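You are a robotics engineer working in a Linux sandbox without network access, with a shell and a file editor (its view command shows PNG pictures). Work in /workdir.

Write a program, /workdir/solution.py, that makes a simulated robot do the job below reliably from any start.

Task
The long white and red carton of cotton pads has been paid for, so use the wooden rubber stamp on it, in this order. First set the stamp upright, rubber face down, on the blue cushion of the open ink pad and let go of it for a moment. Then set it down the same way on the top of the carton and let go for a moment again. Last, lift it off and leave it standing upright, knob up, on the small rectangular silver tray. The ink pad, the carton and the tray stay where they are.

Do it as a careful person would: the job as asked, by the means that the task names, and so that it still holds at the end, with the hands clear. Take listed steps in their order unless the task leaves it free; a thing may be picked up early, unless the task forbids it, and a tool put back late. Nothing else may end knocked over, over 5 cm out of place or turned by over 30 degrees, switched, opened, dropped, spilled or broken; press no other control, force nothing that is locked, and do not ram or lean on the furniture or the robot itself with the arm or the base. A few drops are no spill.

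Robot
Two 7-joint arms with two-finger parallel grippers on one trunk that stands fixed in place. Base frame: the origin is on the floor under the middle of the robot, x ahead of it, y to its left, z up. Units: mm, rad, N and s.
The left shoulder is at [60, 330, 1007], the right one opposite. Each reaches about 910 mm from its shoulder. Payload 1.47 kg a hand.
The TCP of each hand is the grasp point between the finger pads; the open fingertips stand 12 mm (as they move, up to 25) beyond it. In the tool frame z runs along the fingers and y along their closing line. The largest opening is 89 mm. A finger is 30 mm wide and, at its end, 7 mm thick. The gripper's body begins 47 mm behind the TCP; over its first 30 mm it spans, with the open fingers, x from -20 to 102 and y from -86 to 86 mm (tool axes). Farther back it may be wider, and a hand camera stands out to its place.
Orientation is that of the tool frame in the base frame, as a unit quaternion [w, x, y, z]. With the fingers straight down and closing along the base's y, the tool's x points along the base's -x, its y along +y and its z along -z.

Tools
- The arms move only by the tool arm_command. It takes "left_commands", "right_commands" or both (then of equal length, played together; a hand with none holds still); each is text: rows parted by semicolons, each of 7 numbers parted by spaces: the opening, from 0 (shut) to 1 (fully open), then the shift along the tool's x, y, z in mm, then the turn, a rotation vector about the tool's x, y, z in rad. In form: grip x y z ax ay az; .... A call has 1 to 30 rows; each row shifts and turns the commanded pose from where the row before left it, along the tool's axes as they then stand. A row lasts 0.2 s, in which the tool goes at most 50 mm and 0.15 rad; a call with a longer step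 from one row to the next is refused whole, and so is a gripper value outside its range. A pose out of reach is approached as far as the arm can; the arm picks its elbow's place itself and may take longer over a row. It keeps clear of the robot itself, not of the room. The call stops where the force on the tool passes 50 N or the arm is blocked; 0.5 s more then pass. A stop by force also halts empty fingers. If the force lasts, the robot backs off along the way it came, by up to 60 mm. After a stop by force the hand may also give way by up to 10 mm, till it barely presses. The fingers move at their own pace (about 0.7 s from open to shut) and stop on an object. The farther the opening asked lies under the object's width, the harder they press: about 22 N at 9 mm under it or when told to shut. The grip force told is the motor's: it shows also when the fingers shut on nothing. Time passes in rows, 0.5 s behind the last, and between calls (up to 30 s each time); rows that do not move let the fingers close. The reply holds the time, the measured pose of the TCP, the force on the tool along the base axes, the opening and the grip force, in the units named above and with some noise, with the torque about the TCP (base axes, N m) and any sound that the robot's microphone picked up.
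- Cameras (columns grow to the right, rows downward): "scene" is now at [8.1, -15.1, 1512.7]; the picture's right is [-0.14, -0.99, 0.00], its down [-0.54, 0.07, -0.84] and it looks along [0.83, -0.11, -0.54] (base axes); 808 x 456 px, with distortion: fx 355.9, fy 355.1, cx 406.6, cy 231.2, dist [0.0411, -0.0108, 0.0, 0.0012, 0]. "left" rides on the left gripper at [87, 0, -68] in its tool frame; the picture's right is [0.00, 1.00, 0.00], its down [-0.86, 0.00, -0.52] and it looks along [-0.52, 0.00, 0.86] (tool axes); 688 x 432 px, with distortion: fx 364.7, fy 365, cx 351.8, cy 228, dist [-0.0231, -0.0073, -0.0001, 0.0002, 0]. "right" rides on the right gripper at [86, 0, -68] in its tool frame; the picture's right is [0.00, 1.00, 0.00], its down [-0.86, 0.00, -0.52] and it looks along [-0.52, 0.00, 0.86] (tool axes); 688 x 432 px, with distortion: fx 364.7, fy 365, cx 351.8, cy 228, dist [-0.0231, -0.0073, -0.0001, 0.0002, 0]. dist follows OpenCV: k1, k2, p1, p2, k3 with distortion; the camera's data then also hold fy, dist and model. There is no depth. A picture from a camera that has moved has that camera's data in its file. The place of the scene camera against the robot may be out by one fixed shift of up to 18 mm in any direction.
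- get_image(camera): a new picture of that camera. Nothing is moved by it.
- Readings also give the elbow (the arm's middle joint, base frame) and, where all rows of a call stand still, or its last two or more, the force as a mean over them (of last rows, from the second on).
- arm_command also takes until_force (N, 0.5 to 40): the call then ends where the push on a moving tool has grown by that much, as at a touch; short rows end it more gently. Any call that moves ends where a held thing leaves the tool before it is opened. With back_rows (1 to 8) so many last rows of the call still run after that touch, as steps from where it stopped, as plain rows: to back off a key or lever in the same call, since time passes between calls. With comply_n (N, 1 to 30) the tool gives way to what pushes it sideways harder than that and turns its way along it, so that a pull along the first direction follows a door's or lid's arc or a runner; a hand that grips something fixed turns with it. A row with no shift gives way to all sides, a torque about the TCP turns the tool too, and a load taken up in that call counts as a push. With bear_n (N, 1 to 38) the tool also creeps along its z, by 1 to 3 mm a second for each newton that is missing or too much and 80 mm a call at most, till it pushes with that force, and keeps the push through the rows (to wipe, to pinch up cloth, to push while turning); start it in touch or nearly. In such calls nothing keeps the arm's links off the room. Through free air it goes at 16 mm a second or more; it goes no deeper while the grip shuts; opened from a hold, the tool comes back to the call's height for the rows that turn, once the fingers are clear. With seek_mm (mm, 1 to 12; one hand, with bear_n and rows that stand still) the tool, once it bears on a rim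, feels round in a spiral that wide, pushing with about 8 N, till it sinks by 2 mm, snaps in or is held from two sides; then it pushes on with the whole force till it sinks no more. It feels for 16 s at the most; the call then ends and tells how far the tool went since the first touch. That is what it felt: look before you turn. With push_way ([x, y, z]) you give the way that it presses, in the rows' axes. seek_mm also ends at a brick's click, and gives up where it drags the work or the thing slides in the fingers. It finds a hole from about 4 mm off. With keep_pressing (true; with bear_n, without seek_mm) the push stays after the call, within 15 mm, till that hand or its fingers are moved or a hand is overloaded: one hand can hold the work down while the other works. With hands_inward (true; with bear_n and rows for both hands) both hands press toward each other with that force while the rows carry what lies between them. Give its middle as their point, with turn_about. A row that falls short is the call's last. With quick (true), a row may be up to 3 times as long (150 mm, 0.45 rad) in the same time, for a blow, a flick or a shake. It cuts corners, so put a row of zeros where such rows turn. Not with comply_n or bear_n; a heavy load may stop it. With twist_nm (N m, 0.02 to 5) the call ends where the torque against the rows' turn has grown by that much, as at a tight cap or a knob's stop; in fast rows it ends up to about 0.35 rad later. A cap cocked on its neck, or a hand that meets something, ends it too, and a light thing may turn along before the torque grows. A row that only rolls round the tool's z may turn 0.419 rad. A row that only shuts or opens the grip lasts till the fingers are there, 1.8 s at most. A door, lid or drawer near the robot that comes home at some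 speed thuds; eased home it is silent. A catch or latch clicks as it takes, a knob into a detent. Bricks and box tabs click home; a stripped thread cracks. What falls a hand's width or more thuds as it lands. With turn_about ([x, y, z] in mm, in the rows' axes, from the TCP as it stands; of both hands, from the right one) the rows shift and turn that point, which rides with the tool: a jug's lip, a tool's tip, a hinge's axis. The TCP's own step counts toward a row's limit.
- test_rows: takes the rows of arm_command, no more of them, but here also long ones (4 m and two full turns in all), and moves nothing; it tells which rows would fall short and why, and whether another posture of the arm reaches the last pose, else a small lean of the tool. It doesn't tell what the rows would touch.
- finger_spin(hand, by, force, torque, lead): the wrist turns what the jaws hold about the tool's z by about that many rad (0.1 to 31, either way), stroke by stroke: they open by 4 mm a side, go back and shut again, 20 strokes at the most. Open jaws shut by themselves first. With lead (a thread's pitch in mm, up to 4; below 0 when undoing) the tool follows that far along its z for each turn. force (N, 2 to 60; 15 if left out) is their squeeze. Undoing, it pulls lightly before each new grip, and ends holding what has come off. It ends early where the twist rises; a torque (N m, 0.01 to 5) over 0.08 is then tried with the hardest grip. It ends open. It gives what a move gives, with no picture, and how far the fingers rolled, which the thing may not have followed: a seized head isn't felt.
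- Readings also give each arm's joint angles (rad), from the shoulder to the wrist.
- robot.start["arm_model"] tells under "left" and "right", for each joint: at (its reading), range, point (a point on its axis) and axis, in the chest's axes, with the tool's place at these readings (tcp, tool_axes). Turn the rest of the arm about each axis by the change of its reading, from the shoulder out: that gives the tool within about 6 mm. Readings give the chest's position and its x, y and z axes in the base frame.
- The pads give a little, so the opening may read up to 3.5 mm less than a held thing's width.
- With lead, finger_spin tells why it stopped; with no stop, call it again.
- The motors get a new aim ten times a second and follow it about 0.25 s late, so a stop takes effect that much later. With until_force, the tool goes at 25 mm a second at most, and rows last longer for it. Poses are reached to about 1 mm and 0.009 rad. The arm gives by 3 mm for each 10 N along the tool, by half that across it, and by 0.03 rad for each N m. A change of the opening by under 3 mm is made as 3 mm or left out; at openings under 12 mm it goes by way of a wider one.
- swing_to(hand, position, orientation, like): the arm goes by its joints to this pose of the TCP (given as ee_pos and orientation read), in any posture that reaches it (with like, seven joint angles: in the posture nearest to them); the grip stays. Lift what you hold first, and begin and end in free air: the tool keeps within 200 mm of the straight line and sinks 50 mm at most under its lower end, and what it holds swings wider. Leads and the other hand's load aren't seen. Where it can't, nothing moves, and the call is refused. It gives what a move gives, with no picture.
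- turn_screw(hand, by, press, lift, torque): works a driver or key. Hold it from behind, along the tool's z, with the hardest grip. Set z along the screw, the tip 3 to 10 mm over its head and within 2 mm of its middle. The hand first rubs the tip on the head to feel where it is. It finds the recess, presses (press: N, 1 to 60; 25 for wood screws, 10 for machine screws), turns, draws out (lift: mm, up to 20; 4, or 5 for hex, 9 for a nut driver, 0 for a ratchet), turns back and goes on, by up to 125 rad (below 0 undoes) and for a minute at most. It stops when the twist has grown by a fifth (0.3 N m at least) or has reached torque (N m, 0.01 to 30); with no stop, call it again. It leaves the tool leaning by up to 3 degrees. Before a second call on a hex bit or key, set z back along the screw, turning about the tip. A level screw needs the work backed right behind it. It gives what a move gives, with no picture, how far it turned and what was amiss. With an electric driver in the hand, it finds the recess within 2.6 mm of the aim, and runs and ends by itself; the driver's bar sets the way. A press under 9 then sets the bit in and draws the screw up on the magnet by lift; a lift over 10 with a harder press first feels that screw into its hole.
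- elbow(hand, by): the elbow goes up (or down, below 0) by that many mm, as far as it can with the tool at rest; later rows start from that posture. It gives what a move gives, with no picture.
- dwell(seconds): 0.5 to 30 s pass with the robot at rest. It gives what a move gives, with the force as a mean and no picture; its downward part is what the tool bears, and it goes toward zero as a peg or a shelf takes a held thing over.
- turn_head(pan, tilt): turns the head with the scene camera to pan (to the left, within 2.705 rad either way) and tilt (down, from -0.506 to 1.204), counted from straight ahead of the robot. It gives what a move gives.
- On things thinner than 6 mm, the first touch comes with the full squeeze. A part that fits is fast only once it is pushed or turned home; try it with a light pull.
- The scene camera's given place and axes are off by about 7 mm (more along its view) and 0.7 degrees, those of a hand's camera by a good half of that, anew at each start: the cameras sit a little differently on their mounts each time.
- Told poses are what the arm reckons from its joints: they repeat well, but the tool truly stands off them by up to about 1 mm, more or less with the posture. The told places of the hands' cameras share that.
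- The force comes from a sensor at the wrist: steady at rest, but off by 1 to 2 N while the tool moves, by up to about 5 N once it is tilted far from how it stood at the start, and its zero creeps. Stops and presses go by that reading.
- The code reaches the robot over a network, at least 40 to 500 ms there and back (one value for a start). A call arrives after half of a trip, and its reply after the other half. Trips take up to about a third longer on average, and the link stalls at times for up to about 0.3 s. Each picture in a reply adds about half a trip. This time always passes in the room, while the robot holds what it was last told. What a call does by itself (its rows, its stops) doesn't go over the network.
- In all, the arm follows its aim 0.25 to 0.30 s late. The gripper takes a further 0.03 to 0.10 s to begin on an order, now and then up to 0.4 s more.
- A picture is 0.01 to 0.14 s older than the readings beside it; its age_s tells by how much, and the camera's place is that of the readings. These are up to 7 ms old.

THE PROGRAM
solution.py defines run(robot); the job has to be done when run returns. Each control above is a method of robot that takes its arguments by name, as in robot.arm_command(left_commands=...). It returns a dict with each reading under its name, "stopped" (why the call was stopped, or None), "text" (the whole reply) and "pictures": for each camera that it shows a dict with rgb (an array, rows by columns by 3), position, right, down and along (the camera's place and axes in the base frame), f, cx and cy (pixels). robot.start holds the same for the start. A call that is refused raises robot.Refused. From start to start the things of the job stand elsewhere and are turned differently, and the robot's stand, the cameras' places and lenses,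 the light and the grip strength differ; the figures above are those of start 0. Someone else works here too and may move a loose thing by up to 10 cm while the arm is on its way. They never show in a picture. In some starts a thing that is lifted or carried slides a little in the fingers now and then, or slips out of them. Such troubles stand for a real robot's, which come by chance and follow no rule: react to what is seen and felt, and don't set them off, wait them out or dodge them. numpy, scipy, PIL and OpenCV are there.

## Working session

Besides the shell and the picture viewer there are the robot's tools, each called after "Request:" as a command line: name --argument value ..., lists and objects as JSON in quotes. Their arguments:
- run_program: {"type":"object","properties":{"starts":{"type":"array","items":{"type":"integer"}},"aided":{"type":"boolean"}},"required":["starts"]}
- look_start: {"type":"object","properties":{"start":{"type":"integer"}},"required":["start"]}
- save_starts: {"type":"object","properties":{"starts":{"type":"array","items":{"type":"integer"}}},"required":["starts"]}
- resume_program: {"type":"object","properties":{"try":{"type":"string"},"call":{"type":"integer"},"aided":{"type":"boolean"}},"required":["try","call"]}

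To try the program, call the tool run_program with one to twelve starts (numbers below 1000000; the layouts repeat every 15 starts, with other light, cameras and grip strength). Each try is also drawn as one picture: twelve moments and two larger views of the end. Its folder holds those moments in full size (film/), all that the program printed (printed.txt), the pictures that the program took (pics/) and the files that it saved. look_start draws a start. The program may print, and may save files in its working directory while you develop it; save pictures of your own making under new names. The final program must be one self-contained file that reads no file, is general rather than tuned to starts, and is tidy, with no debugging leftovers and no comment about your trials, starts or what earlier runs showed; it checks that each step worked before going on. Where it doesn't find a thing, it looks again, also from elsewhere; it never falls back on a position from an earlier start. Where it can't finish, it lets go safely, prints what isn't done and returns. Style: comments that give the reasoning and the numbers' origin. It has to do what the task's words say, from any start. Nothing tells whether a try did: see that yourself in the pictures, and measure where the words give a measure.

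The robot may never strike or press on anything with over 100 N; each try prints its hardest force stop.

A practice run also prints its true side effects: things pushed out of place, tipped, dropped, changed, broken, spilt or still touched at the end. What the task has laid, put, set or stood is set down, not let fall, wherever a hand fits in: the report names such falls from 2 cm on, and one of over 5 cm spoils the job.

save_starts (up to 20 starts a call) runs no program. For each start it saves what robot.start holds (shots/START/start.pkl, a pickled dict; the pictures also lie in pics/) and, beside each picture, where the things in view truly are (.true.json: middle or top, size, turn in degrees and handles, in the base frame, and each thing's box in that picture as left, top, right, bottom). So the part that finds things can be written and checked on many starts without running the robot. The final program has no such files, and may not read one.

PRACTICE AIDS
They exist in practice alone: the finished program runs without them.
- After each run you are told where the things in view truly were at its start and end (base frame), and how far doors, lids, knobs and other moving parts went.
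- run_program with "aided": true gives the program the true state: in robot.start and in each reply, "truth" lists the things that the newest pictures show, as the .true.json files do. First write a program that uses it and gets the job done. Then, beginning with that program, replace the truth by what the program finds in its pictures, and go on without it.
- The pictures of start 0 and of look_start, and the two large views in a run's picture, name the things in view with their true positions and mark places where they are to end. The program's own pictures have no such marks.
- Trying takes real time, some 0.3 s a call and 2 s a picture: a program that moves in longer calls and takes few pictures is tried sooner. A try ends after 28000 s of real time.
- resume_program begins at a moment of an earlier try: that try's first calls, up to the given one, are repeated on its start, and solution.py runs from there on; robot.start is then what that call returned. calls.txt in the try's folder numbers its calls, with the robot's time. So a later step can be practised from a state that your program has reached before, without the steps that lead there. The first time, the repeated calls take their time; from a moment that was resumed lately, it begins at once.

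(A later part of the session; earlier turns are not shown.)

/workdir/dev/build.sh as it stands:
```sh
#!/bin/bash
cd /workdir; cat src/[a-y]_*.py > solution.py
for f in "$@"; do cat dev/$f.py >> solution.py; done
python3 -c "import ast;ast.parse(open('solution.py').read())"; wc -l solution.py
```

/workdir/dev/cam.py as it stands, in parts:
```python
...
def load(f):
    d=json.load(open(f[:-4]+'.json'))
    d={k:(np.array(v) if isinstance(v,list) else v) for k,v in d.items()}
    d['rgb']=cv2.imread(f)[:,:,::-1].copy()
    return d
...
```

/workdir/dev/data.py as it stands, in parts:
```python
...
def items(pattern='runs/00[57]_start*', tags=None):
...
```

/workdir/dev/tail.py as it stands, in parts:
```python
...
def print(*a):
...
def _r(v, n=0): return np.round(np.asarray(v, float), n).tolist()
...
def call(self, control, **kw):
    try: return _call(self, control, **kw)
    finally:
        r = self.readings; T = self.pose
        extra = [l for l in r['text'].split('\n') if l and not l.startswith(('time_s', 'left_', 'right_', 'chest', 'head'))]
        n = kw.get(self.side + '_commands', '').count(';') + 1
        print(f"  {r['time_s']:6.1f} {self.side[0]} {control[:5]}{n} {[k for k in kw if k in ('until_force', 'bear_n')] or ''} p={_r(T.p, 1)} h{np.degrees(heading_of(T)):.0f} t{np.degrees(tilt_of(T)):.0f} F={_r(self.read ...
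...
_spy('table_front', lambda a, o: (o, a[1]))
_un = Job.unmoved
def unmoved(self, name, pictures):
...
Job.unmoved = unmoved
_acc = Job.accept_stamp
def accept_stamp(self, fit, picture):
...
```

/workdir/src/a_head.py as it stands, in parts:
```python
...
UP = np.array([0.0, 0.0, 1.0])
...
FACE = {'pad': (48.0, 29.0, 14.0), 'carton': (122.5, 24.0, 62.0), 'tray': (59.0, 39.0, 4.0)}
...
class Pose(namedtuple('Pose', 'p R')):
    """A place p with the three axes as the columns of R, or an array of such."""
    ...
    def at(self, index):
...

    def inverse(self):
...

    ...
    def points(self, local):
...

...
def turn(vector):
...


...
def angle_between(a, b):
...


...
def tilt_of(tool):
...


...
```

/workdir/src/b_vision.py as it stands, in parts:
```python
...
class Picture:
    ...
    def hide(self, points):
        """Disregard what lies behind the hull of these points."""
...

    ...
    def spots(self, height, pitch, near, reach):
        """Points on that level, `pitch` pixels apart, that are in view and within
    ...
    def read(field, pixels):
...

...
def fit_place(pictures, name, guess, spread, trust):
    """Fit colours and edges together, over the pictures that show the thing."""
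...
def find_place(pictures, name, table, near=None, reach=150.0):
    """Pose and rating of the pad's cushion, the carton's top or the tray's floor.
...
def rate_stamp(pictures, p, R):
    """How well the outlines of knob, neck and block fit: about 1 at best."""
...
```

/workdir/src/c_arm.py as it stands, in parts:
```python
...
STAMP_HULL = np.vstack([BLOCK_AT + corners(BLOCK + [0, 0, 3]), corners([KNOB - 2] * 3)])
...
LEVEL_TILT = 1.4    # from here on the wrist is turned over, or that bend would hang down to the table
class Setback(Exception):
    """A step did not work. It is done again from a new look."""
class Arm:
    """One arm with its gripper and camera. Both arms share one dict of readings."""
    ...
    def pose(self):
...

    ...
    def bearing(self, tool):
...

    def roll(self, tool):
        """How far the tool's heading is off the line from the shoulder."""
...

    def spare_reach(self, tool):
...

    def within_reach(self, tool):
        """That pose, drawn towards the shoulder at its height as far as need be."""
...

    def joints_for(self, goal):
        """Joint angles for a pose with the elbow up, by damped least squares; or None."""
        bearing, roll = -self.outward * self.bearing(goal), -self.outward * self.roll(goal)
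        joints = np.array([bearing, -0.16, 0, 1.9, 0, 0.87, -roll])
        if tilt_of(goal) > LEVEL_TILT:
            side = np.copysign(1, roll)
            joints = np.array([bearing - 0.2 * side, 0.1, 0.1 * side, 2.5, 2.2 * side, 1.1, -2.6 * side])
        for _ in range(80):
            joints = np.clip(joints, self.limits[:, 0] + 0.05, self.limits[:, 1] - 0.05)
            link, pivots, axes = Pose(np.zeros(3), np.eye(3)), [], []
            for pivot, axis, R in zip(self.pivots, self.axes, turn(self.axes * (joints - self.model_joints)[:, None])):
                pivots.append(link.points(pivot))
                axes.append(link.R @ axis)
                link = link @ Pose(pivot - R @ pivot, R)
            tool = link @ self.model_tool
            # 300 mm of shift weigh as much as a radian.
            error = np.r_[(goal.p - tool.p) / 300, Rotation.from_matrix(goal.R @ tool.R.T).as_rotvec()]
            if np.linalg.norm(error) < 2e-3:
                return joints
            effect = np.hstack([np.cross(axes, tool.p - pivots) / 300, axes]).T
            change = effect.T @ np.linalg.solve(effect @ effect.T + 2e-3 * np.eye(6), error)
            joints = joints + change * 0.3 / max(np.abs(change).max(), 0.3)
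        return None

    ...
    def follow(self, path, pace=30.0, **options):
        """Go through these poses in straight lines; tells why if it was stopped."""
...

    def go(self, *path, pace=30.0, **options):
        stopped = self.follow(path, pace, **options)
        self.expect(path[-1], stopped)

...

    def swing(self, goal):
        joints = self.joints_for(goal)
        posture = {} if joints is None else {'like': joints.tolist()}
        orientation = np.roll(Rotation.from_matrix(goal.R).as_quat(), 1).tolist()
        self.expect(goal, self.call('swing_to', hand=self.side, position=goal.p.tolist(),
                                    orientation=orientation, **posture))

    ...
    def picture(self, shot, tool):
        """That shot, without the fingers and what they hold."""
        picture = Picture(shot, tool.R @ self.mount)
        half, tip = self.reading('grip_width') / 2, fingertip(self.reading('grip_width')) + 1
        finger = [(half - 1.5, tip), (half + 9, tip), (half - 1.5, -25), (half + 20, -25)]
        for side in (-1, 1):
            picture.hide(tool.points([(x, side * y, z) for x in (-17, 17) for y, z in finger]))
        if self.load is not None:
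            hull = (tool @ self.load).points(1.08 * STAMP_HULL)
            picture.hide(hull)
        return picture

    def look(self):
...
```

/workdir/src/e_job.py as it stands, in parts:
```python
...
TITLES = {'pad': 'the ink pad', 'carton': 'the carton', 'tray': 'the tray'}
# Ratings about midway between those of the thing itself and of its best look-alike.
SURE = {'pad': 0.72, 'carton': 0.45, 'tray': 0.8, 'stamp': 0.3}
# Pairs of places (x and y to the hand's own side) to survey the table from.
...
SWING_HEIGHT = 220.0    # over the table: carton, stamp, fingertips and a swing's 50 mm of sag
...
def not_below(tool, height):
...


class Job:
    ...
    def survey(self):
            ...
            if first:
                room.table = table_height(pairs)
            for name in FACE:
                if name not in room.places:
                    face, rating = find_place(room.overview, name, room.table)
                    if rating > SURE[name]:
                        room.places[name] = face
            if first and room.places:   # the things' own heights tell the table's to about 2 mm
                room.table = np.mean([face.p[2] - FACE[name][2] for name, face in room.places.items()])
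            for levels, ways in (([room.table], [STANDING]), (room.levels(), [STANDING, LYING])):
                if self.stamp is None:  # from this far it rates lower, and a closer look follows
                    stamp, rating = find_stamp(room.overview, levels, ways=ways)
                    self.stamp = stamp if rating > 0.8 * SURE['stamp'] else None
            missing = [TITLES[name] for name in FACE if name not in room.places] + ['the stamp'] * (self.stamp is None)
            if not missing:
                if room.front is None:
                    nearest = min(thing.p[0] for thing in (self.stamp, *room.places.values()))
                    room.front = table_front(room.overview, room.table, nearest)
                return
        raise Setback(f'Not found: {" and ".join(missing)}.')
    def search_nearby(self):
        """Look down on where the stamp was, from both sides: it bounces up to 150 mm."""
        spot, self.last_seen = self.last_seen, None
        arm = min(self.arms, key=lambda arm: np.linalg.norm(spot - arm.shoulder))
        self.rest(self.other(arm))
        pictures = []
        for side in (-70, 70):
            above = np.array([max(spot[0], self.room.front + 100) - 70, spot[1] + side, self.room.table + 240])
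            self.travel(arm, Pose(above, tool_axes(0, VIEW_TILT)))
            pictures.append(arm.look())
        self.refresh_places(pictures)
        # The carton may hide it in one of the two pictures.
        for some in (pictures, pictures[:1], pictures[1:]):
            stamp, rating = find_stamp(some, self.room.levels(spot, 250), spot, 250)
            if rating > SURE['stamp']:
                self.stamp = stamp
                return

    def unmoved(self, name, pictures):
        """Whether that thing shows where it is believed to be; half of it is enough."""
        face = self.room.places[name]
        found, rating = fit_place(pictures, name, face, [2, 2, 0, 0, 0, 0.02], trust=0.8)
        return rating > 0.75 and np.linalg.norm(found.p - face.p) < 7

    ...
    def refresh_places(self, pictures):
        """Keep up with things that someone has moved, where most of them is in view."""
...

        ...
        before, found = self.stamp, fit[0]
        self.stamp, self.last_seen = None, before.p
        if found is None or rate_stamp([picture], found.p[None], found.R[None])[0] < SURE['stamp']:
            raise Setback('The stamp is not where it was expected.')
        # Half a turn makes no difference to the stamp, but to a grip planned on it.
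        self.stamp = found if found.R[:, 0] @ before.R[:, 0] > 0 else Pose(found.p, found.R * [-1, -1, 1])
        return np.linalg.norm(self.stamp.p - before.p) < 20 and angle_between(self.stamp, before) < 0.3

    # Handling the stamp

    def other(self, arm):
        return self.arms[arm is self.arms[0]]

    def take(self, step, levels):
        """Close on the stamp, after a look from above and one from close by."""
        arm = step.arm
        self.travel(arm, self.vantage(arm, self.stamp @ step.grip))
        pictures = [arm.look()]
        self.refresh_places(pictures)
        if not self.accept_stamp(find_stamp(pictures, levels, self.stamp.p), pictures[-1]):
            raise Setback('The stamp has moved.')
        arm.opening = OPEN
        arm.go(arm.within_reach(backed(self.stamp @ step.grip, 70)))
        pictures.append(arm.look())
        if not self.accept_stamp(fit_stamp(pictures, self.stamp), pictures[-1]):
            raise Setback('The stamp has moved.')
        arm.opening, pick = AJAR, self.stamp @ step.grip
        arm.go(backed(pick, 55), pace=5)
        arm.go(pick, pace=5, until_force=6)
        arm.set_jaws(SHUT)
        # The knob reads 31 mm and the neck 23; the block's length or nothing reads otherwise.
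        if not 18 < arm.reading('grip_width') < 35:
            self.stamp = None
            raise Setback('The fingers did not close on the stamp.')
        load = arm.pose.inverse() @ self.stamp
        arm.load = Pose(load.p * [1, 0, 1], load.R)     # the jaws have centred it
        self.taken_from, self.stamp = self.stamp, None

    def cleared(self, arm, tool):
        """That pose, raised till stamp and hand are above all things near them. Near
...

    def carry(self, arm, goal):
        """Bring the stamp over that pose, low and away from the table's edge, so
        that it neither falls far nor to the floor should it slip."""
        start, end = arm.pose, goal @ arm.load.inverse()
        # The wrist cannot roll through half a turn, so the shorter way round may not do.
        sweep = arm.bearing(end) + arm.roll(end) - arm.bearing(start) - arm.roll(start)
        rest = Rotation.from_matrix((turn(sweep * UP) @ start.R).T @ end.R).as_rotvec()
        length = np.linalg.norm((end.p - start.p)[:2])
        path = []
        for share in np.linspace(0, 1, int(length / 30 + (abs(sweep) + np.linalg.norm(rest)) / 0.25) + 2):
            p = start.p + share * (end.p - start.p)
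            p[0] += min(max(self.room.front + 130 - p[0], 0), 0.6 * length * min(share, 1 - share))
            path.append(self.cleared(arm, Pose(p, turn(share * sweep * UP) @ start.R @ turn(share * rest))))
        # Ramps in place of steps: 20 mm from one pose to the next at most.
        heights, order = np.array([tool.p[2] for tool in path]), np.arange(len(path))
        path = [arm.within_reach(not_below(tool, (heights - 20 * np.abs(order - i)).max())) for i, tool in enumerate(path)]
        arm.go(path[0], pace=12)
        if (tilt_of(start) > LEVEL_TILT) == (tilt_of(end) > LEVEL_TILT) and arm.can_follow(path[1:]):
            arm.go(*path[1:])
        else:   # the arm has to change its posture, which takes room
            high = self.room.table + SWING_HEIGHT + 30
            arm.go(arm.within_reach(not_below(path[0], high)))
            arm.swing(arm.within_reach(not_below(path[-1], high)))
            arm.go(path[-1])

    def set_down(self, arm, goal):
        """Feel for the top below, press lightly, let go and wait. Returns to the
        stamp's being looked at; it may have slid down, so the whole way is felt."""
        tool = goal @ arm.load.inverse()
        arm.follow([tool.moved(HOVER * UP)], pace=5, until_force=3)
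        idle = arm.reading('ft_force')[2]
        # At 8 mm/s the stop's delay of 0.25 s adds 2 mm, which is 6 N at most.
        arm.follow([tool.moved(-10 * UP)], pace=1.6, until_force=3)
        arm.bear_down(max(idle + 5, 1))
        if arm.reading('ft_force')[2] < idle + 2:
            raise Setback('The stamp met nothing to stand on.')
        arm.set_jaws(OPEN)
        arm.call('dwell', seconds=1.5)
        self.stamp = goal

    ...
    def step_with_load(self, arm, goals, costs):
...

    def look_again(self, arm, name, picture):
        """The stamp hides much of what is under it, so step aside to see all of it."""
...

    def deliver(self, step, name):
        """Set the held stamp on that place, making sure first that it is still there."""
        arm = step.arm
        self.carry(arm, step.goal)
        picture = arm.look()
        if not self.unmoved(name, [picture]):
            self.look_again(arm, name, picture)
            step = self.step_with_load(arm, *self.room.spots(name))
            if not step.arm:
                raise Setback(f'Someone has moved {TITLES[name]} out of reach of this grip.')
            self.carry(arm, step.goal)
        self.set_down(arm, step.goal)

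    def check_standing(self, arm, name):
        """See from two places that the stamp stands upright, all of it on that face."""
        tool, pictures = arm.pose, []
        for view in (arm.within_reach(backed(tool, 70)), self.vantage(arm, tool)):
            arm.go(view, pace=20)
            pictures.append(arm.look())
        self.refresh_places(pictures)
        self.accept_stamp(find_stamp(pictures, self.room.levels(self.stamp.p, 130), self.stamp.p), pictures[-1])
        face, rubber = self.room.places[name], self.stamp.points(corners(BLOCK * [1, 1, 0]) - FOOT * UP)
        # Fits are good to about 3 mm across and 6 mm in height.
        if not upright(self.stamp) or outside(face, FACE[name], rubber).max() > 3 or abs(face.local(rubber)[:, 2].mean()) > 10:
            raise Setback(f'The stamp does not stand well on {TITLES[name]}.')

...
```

```bash
cd /workdir; python3 - <<'E'
c=open('src/c_arm.py').read()
old=c[c.index("    def go(self, *path"):c.index("    def swing(")]
new='''    def is_at(self, goal):
        """Poses are reached to about 1 mm and 0.01 rad unless something is amiss."""
        return np.linalg.norm(self.pose.p - goal.p) < 5 and angle_between(self.pose, goal) < 0.06

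    def expect(self, goal, stopped):
        if not self.is_at(goal):
            raise Setback(f'The {self.side} hand did not arrive: {stopped or "out of reach"}.')

    def go(self, goal, pace=30.0, **options):
        self.expect(goal, self.follow([goal], pace, **options))

'''
c=c.replace(old,new)
c=c.replace('''            hull = (tool @ self.load).points(1.08 * STAMP_HULL)
            picture.hide(hull)
''','''            picture.hide((tool @ self.load).points(1.08 * STAMP_HULL))
''')
c=c.replace('''    def joints_for(self, goal):''','''    def lowered_nose(self, tool, limit):
        """That pose, tilted back towards 30 degrees as far as `limit` and the reach allow."""
        for dip in np.arange(min(limit, np.arcsin(tool.R[2, 0]) - 0.52), 0, -0.04):
            dipped = Pose(tool.p, tool.R @ turn([0, -dip, 0]))
            if self.spare_reach(dipped) > 50:
                return dipped
        return tool

    def joints_for(self, goal):''')
open('src/c_arm.py','w').write(c)

e=open('src/e_job.py').read()
e=e.replace("SURE = {'pad': 0.72, 'carton': 0.45,","SURE = {'pad': 0.72, 'carton': 0.55,")
old=e[e.index("    def unmoved("):e.index("    # Handling the stamp")]
new='''    def refit(self, name, pictures):
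        """Refine that thing's pose from close by, where half of it in view is enough.
        False if it is not there, give or take twice the survey's error."""
        face = self.room.places[name]
        found, rating = fit_place(pictures, name, face, [4, 4, 0, 0, 0, 0.025], trust=0.8)
        if rating < 0.7 or np.linalg.norm(found.p - face.p) > 12:
            return False
        self.room.places[name] = found
        return True

    def find_again(self, name, pictures):
        face, rating = find_place(pictures, name, self.room.table, self.room.places[name].p)
        if rating > SURE[name]:
            self.room.places[name] = face
        return rating > SURE[name]

    def accept_stamp(self, fit, picture):
        """Believe a fit only if the newest picture bears it out, which takes less
        where it is as expected. Tells whether it is."""
        before, found = self.stamp, fit[0]
        self.stamp, self.last_seen = None, before.p
        if found is not None:
            # Half a turn makes no difference to the stamp, but to a grip planned on it.
            found = found if found.R[:, 0] @ before.R[:, 0] > 0 else Pose(found.p, found.R * [-1, -1, 1])
            expected = np.linalg.norm(found.p - before.p) < 20 and angle_between(found, before) < 0.3
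            if rate_stamp([picture], *found.at(np.newaxis))[0] > SURE['stamp'] * (0.7 if expected else 1):
                self.stamp = found
                return expected
        raise Setback('The stamp is not where it was expected.')

'''
e=e.replace(old,new)
e=e.replace('''        self.refresh_places(pictures)
        # The carton may''','''        # The carton may''').replace('''        pictures = [arm.look()]
        self.refresh_places(pictures)
''','''        pictures = [arm.look()]
''').replace('''        self.refresh_places(pictures)
        self.accept_stamp(''','''        if not self.refit(name, pictures):
            self.find_again(name, pictures)
        self.accept_stamp(''')
e=e.replace('''                room.table = np.mean([face.p[2] - FACE[name][2] for name, face in room.places.items()])
''','''                room.table = np.mean([face.p[2] - FACE[name][2] for name, face in room.places.items()])
            for name, face in room.places.items():
                face.p[2] = room.table + FACE[name][2]
''')
old=e[e.index("    def carry("):e.index("    def set_down(")]
new='''    def way_over(self, arm, end):
        """Tool poses from above here to above `end`: low, and away from the table's
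        edge, so that the stamp neither falls far nor to the floor should it slip."""
        start = arm.pose
        # The wrist cannot roll on past half a turn, so the shorter way round may not do.
        sweep = arm.bearing(end) + arm.roll(end) - arm.bearing(start) - arm.roll(start)
        pitch = Rotation.from_matrix((turn(sweep * UP) @ start.R).T @ end.R).as_rotvec()
        length = np.linalg.norm((end.p - start.p)[:2])
        count = int(length / 30 + (abs(sweep) + np.linalg.norm(pitch)) / 0.25) + 1
        path = []
        for i in range(count + 1):
            share, from_ends = i / count, min(i, count - i)
            p = start.p + share * (end.p - start.p)
            p[0] += np.clip(self.room.front + 130 - p[0], 0, 0.6 * length * from_ends / count)
            tool = Pose(p, turn(share * sweep * UP) @ start.R @ turn(share * pitch))
            # A wrist that passes through straight may come out bent the way that reaches less.
            if tilt_of(tool) < LEVEL_TILT:
                tool = arm.lowered_nose(tool, 0.1 * from_ends)
            path.append(self.cleared(arm, tool))
        # Ramps in place of steps: 20 mm from one pose to the next at most.
        heights, order = np.array([tool.p[2] for tool in path]), np.arange(count + 1)
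        heights = (heights - 20 * np.abs(order - order[:, None])).max(1)
        return [arm.within_reach(not_below(tool, height)) for tool, height in zip(path, heights)]

    def carry(self, arm, goal):
        """Bring the held stamp over that pose."""
        lifted, *path = self.way_over(arm, goal @ arm.load.inverse())
        arm.go(lifted, pace=12)
        if (tilt_of(lifted) > LEVEL_TILT) == (tilt_of(path[-1]) > LEVEL_TILT) and arm.can_follow(path):
            stopped = arm.follow(path)
            if stopped:
                arm.expect(path[-1], stopped)
        if not arm.is_at(path[-1]):     # the arm has to change its posture, which takes room
            high = self.room.table + SWING_HEIGHT + 30
            arm.follow([arm.within_reach(not_below(arm.pose, high))])
            arm.swing(arm.within_reach(not_below(path[-1], high)))
            arm.go(path[-1])

'''
e=e.replace(old,new)
old=e[e.index("    def deliver("):e.index("    def check_standing(")]
new='''    def deliver(self, step, name):
        """Set the held stamp on that place, making sure first where exactly it is."""
        arm, spot = step.arm, self.room.places[name].inverse() @ step.goal
        self.carry(arm, step.goal)
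        picture = arm.look()
        if self.refit(name, [picture]):
            return self.set_down(arm, self.room.places[name] @ spot)
        self.look_again(arm, name, picture)
        step = self.step_with_load(arm, *self.room.spots(name))
        if not step.arm:
            raise Setback(f'This grip no longer reaches {TITLES[name]}.')
        self.carry(arm, step.goal)
        self.set_down(arm, step.goal)

'''
e=e.replace(old,new)
open('src/e_job.py','w').write(e)
t=open('dev/tail.py').read()
old=t[t.index("_un = Job.unmoved"):t.index("_acc = Job.accept_stamp")]
t=t.replace(old,'''_un = Job.refit
def refit(self, name, pictures):
    face = self.room.places[name]
    found, rating = fit_place(pictures, name, face, [4, 4, 0, 0, 0, 0.025], trust=0.8)
    out = _un(self, name, pictures); print('     refit', name, out, round(rating, 2), _r(found.p - face.p, 1), _r(found.p, 1)); return out
Job.refit = refit
def can_follow(self, path, _f=Arm.can_follow):
    out = _f(self, path); print('     can_follow', len(path), out); return out
Arm.can_follow = can_follow
''')
t=t.replace("not l.startswith(('time_s', 'left_', 'right_', 'chest', 'head'))","not l.startswith(('time_s', 'left_', 'right_', 'chest', 'head', 'left joints', 'right joints'))")
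open('dev/tail.py','w').write(t)
E
dev/build.sh tail; grep -rh "fall short" runs/*/log.txt runs/*/printed.txt | head -3 | cut -c1-400
```

```text
1341 solution.py
dict_keys(['stopped', 'text', 'right hand would fall short', 'truth', 'pictures'])
right hand would fall short: row 1 (row 1: joint 2, 7 at its end (1 is at the shoulder); short by 111.0 mm and 0.0 rad; another posture of the arm reaches the last pose)
```

Request:
run_program --starts '[6,0,1,3,4,5,10,12]' --aided true

```text
start 6: the program ran to its end; ended at 142 s after 71 calls; force stops 0; side effects: none; picture: runs/010_start6/film.png
truly, at the start (base frame, mm): rubber stamp middle [618.0, -351.0, 839.0], turned 43.0 degrees; ink pad top [577.0, -17.0, 814.0], turned -65.0 degrees; cotton pad carton middle [615.0, -565.0, 831.0], turned 70.0 degrees; silver tray top [618.0, 283.0, 804.0], turned -99.0 degrees; ink pad middle [610.0, -2.0, 808.0], turned -65.0 degrees
truly, at the end (base frame, mm): rubber stamp middle [610.0, 271.0, 843.0], turned 95.0 degrees; ink pad top [577.0, -17.0, 814.0], turned -65.0 degrees; cotton pad carton middle [615.0, -565.0, 831.0], turned 70.0 degrees; silver tray top [618.0, 283.0, 804.0], turned -99.0 degrees; silver display tray middle [618.0, 283.0, 804.0], turned -99.0 degrees
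truly, parts that move: spray bottle trigger turns from 0 (shut) to 20 (open) degrees: -0 at the start, -0 to -0 on the way, -0 at the end; coil winder crank turns from 0 (shut) to 360 (open) degrees: 0 at the start, 0 to 0 on the way, 0 at the end; copper wire reel turns from 0 (shut) to 360 (open) degrees: 0 at the start, 0 to 0 on the way, 0 at the end
The stamp stands on the ink pad.
The stamp stands on the carton.
The stamp stands on the tray.

start 0: the program ran to its end; ended at 143 s after 71 calls; force stops 0; side effects: none; picture: runs/010_start0/film.png
truly, at the start (base frame, mm): rubber stamp middle [758.0, -297.0, 839.0], turned 78.0 degrees; ink pad top [694.0, -6.0, 814.0], turned -16.0 degrees; cotton pad carton middle [645.0, -417.0, 831.0], turned -68.0 degrees; silver tray top [772.0, 187.0, 804.0], turned 13.0 degrees; ink pad middle [704.0, 29.0, 808.0], turned -16.0 degrees
truly, at the end (base frame, mm): rubber stamp middle [757.0, 183.0, 843.0], turned 179.0 degrees; ink pad top [695.0, -7.0, 814.0], turned -16.0 degrees; cotton pad carton middle [645.0, -418.0, 831.0], turned -68.0 degrees; silver tray top [772.0, 187.0, 804.0], turned 13.0 degrees
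truly, parts that move: coil winder crank turns from 0 (shut) to 360 (open) degrees: 0 at the start, 0 to 0 on the way, 0 at the end; copper wire reel turns from 0 (shut) to 360 (open) degrees: 0 at the start, 0 to 0 on the way, 0 at the end; punch case lid turns from 0 (shut) to 105 (open) degrees: -0 at the start, -0 to -0 on the way, -0 at the end
The stamp stands on the ink pad.
The stamp stands on the carton.
The stamp stands on the tray.

start 1: the program ran to its end; ended at 142 s after 70 calls; force stops 0; side effects: none; picture: runs/010_start1/film.png
truly, at the start (base frame, mm): rubber stamp middle [663.0, -254.0, 839.0], turned 21.0 degrees; ink pad top [628.0, -23.0, 814.0], turned -166.0 degrees; cotton pad carton middle [773.0, -473.0, 831.0], turned -85.0 degrees; silver tray top [719.0, 146.0, 804.0], turned -90.0 degrees; ink pad middle [637.0, -58.0, 808.0], turned -166.0 degrees
truly, at the end (base frame, mm): rubber stamp middle [719.0, 147.0, 843.0], turned -75.0 degrees; ink pad top [628.0, -23.0, 814.0], turned -165.0 degrees; cotton pad carton middle [773.0, -473.0, 831.0], turned -85.0 degrees; silver tray top [719.0, 146.0, 804.0], turned -90.0 degrees
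truly, parts that move: coil winder crank turns from 0 (shut) to 360 (open) degrees: 0 at the start, 0 to 0 on the way, 0 at the end; copper wire reel turns from 0 (shut) to 360 (open) degrees: 0 at the start, 0 to 0 on the way, 0 at the end; punch case lid turns from 0 (shut) to 105 (open) degrees: -0 at the start, -0 to -0 on the way, -0 at the end
The stamp stands on the ink pad.
The stamp stands on the carton.
The stamp stands on the tray.

start 3: the program ran to its end; ended at 132 s after 70 calls; force stops 0; side effects: none; picture: runs/010_start3/film.png
truly, at the start (base frame, mm): rubber stamp middle [556.0, -438.0, 839.0], turned 171.0 degrees; ink pad top [557.0, -204.0, 814.0], turned -105.0 degrees; cotton pad carton middle [647.0, -456.0, 831.0], turned -80.0 degrees; silver tray top [679.0, 232.0, 804.0], turned 87.0 degrees; ink pad middle [592.0, -213.0, 808.0], turned -105.0 degrees; silver display tray middle [679.0, 232.0, 804.0], turned 87.0 degrees
truly, at the end (base frame, mm): rubber stamp middle [684.0, 210.0, 843.0], turned -84.0 degrees; ink pad top [558.0, -203.0, 814.0], turned -105.0 degrees; cotton pad carton middle [647.0, -456.0, 831.0], turned -80.0 degrees; silver tray top [679.0, 232.0, 804.0], turned 87.0 degrees; ink pad middle [592.0, -212.0, 808.0], turned -105.0 degrees; spray bottle trigger middle [815.0, 612.0, 1025.0], turned to -0.0 degrees (shut 0.0, open 20.0)
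truly, parts that move: coil winder crank turns from 0 (shut) to 360 (open) degrees: 0 at the start, 0 to 0 on the way, 0 at the end; copper wire reel turns from 0 (shut) to 360 (open) degrees: 0 at the start, 0 to 0 on the way, 0 at the end; spray bottle trigger turns from 0 (shut) to 20 (open) degrees: -0 at the start, -0 to -0 on the way, -0 at the end
The stamp stands on the ink pad.
The stamp stands on the carton.
The stamp stands on the tray.

start 4: the program ran to its end; ended at 566 s after 345 calls; force stops 0; side effects: none; picture: runs/010_start4/film.png
truly, at the start (base frame, mm): rubber stamp middle [662.0, -235.0, 839.0], turned -167.0 degrees; ink pad top [702.0, 91.0, 814.0], turned 79.0 degrees; cotton pad carton middle [674.0, -477.0, 831.0], turned -113.0 degrees; silver tray top [714.0, 245.0, 804.0], turned 19.0 degrees
truly, at the end (base frame, mm): rubber stamp middle [701.0, 241.0, 843.0], turned 3.0 degrees; ink pad top [702.0, 91.0, 814.0], turned 79.0 degrees; cotton pad carton middle [674.0, -477.0, 831.0], turned -113.0 degrees; silver tray top [714.0, 245.0, 804.0], turned 19.0 degrees
truly, parts that move: coil winder crank turns from 0 (shut) to 360 (open) degrees: 0 at the start, 0 to 0 on the way, 0 at the end; copper wire reel turns from 0 (shut) to 360 (open) degrees: 0 at the start, 0 to 0 on the way, 0 at the end
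The stamp stands on the ink pad.
The stamp has slipped out of the right hand.
Lost sight of the carton.
Lost sight of the carton.
The right arm refused a move: it found no way there; nothing moved
Lost sight of the carton.
Lost sight of the carton.
Lost sight of the carton.
Lost sight of the carton.
The stamp has slipped out of the right hand.
The stamp stands on the carton.
The stamp stands on the tray.

start 5: the program ran to its end; ended at 243 s after 119 calls; force stops 0; side effects: none; picture: runs/010_start5/film.png
truly, at the start (base frame, mm): rubber stamp middle [659.0, -349.0, 839.0], turned -100.0 degrees; ink pad top [632.0, -47.0, 814.0], turned -165.0 degrees; cotton pad carton middle [665.0, -606.0, 831.0], turned 53.0 degrees; silver tray top [655.0, 117.0, 804.0], turned -86.0 degrees
truly, at the end (base frame, mm): rubber stamp middle [654.0, 117.0, 843.0], turned -85.0 degrees; ink pad top [633.0, -47.0, 814.0], turned -165.0 degrees; cotton pad carton middle [665.0, -607.0, 831.0], turned 53.0 degrees; silver tray top [655.0, 117.0, 804.0], turned -86.0 degrees
truly, parts that move: coil winder crank turns from 0 (shut) to 360 (open) degrees: 0 at the start, 0 to 0 on the way, 0 at the end; copper wire reel turns from 0 (shut) to 360 (open) degrees: 0 at the start, 0 to 0 on the way, 0 at the end; punch guide turns from 0 (shut) to 100 (open) degrees: -0 at the start, -0 to -0 on the way, -0 at the end
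The stamp stands on the ink pad.
The stamp has slipped out of the right hand.
The stamp has slipped out of the right hand.
The stamp stands on the carton.
The stamp stands on the tray.

start 10: the program ran to its end; ended at 143 s after 78 calls; force stops 0; side effects: none; picture: runs/010_start10/film.png
truly, at the start (base frame, mm): rubber stamp middle [564.0, -261.0, 839.0], turned 57.0 degrees; ink pad top [616.0, -103.0, 814.0], turned -105.0 degrees; cotton pad carton middle [763.0, -605.0, 831.0], turned -93.0 degrees; silver tray top [645.0, 325.0, 804.0], turned 67.0 degrees; ink pad middle [651.0, -112.0, 808.0], turned -105.0 degrees; silver display tray middle [645.0, 325.0, 804.0], turned 67.0 degrees
truly, at the end (base frame, mm): rubber stamp middle [639.0, 313.0, 843.0], turned -140.0 degrees; ink pad top [616.0, -103.0, 814.0], turned -105.0 degrees; cotton pad carton middle [763.0, -605.0, 831.0], turned -93.0 degrees; silver tray top [645.0, 325.0, 804.0], turned 67.0 degrees; silver display tray middle [645.0, 325.0, 804.0], turned 67.0 degrees
truly, parts that move: hole press ram slides from 0 (shut) to 28 (open) mm: 0 at the start, 0 to 0 on the way, 0 at the end; hole press lever turns from 0 (shut) to 123 (open) degrees: -0 at the start, -0 to -0 on the way, -0 at the end; coil winder crank turns from 0 (shut) to 360 (open) degrees: 0 at the start, 0 to 0 on the way, 0 at the end; copper wire reel turns from 0 (shut) to 360 (open) degrees: 0 at the start, 0 to 0 on the way, 0 at the end; punch guide turns from 0 (shut) to 100 (open) degrees: -0 at the start, -0 to -0 on the way, -0 at the end
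The stamp stands on the ink pad.
The stamp stands on the carton.
The stamp stands on the tray.

start 12: the program ran to its end; ended at 132 s after 71 calls; force stops 0; side effects: none; picture: runs/010_start12/film.png
truly, at the start (base frame, mm): rubber stamp middle [696.0, -108.0, 839.0], turned -13.0 degrees; ink pad top [552.0, -73.0, 814.0], turned -173.0 degrees; cotton pad carton middle [664.0, -509.0, 831.0], turned -98.0 degrees; silver tray top [633.0, 306.0, 804.0], turned 102.0 degrees; ink pad middle [557.0, -109.0, 808.0], turned -173.0 degrees
truly, at the end (base frame, mm): rubber stamp middle [636.0, 294.0, 843.0], turned -63.0 degrees; ink pad top [553.0, -73.0, 814.0], turned -173.0 degrees; cotton pad carton middle [664.0, -510.0, 831.0], turned -98.0 degrees; silver tray top [633.0, 306.0, 804.0], turned 102.0 degrees; silver display tray middle [633.0, 306.0, 804.0], turned 102.0 degrees
truly, parts that move: spray bottle trigger turns from 0 (shut) to 20 (open) degrees: -0 at the start, -0 to -0 on the way, -0 at the end; punch case lid turns from 0 (shut) to 105 (open) degrees: -0 at the start, -0 to -0 on the way, -0 at the end; copper wire reel turns from 0 (shut) to 360 (open) degrees: 0 at the start, 0 to 0 on the way, 0 at the end; punch guide turns from 0 (shut) to 100 (open) degrees: -0 at the start, -0 to -0 on the way, -0 at the end
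The stamp stands on the ink pad.
The stamp stands on the carton.
The stamp stands on the tray.
```

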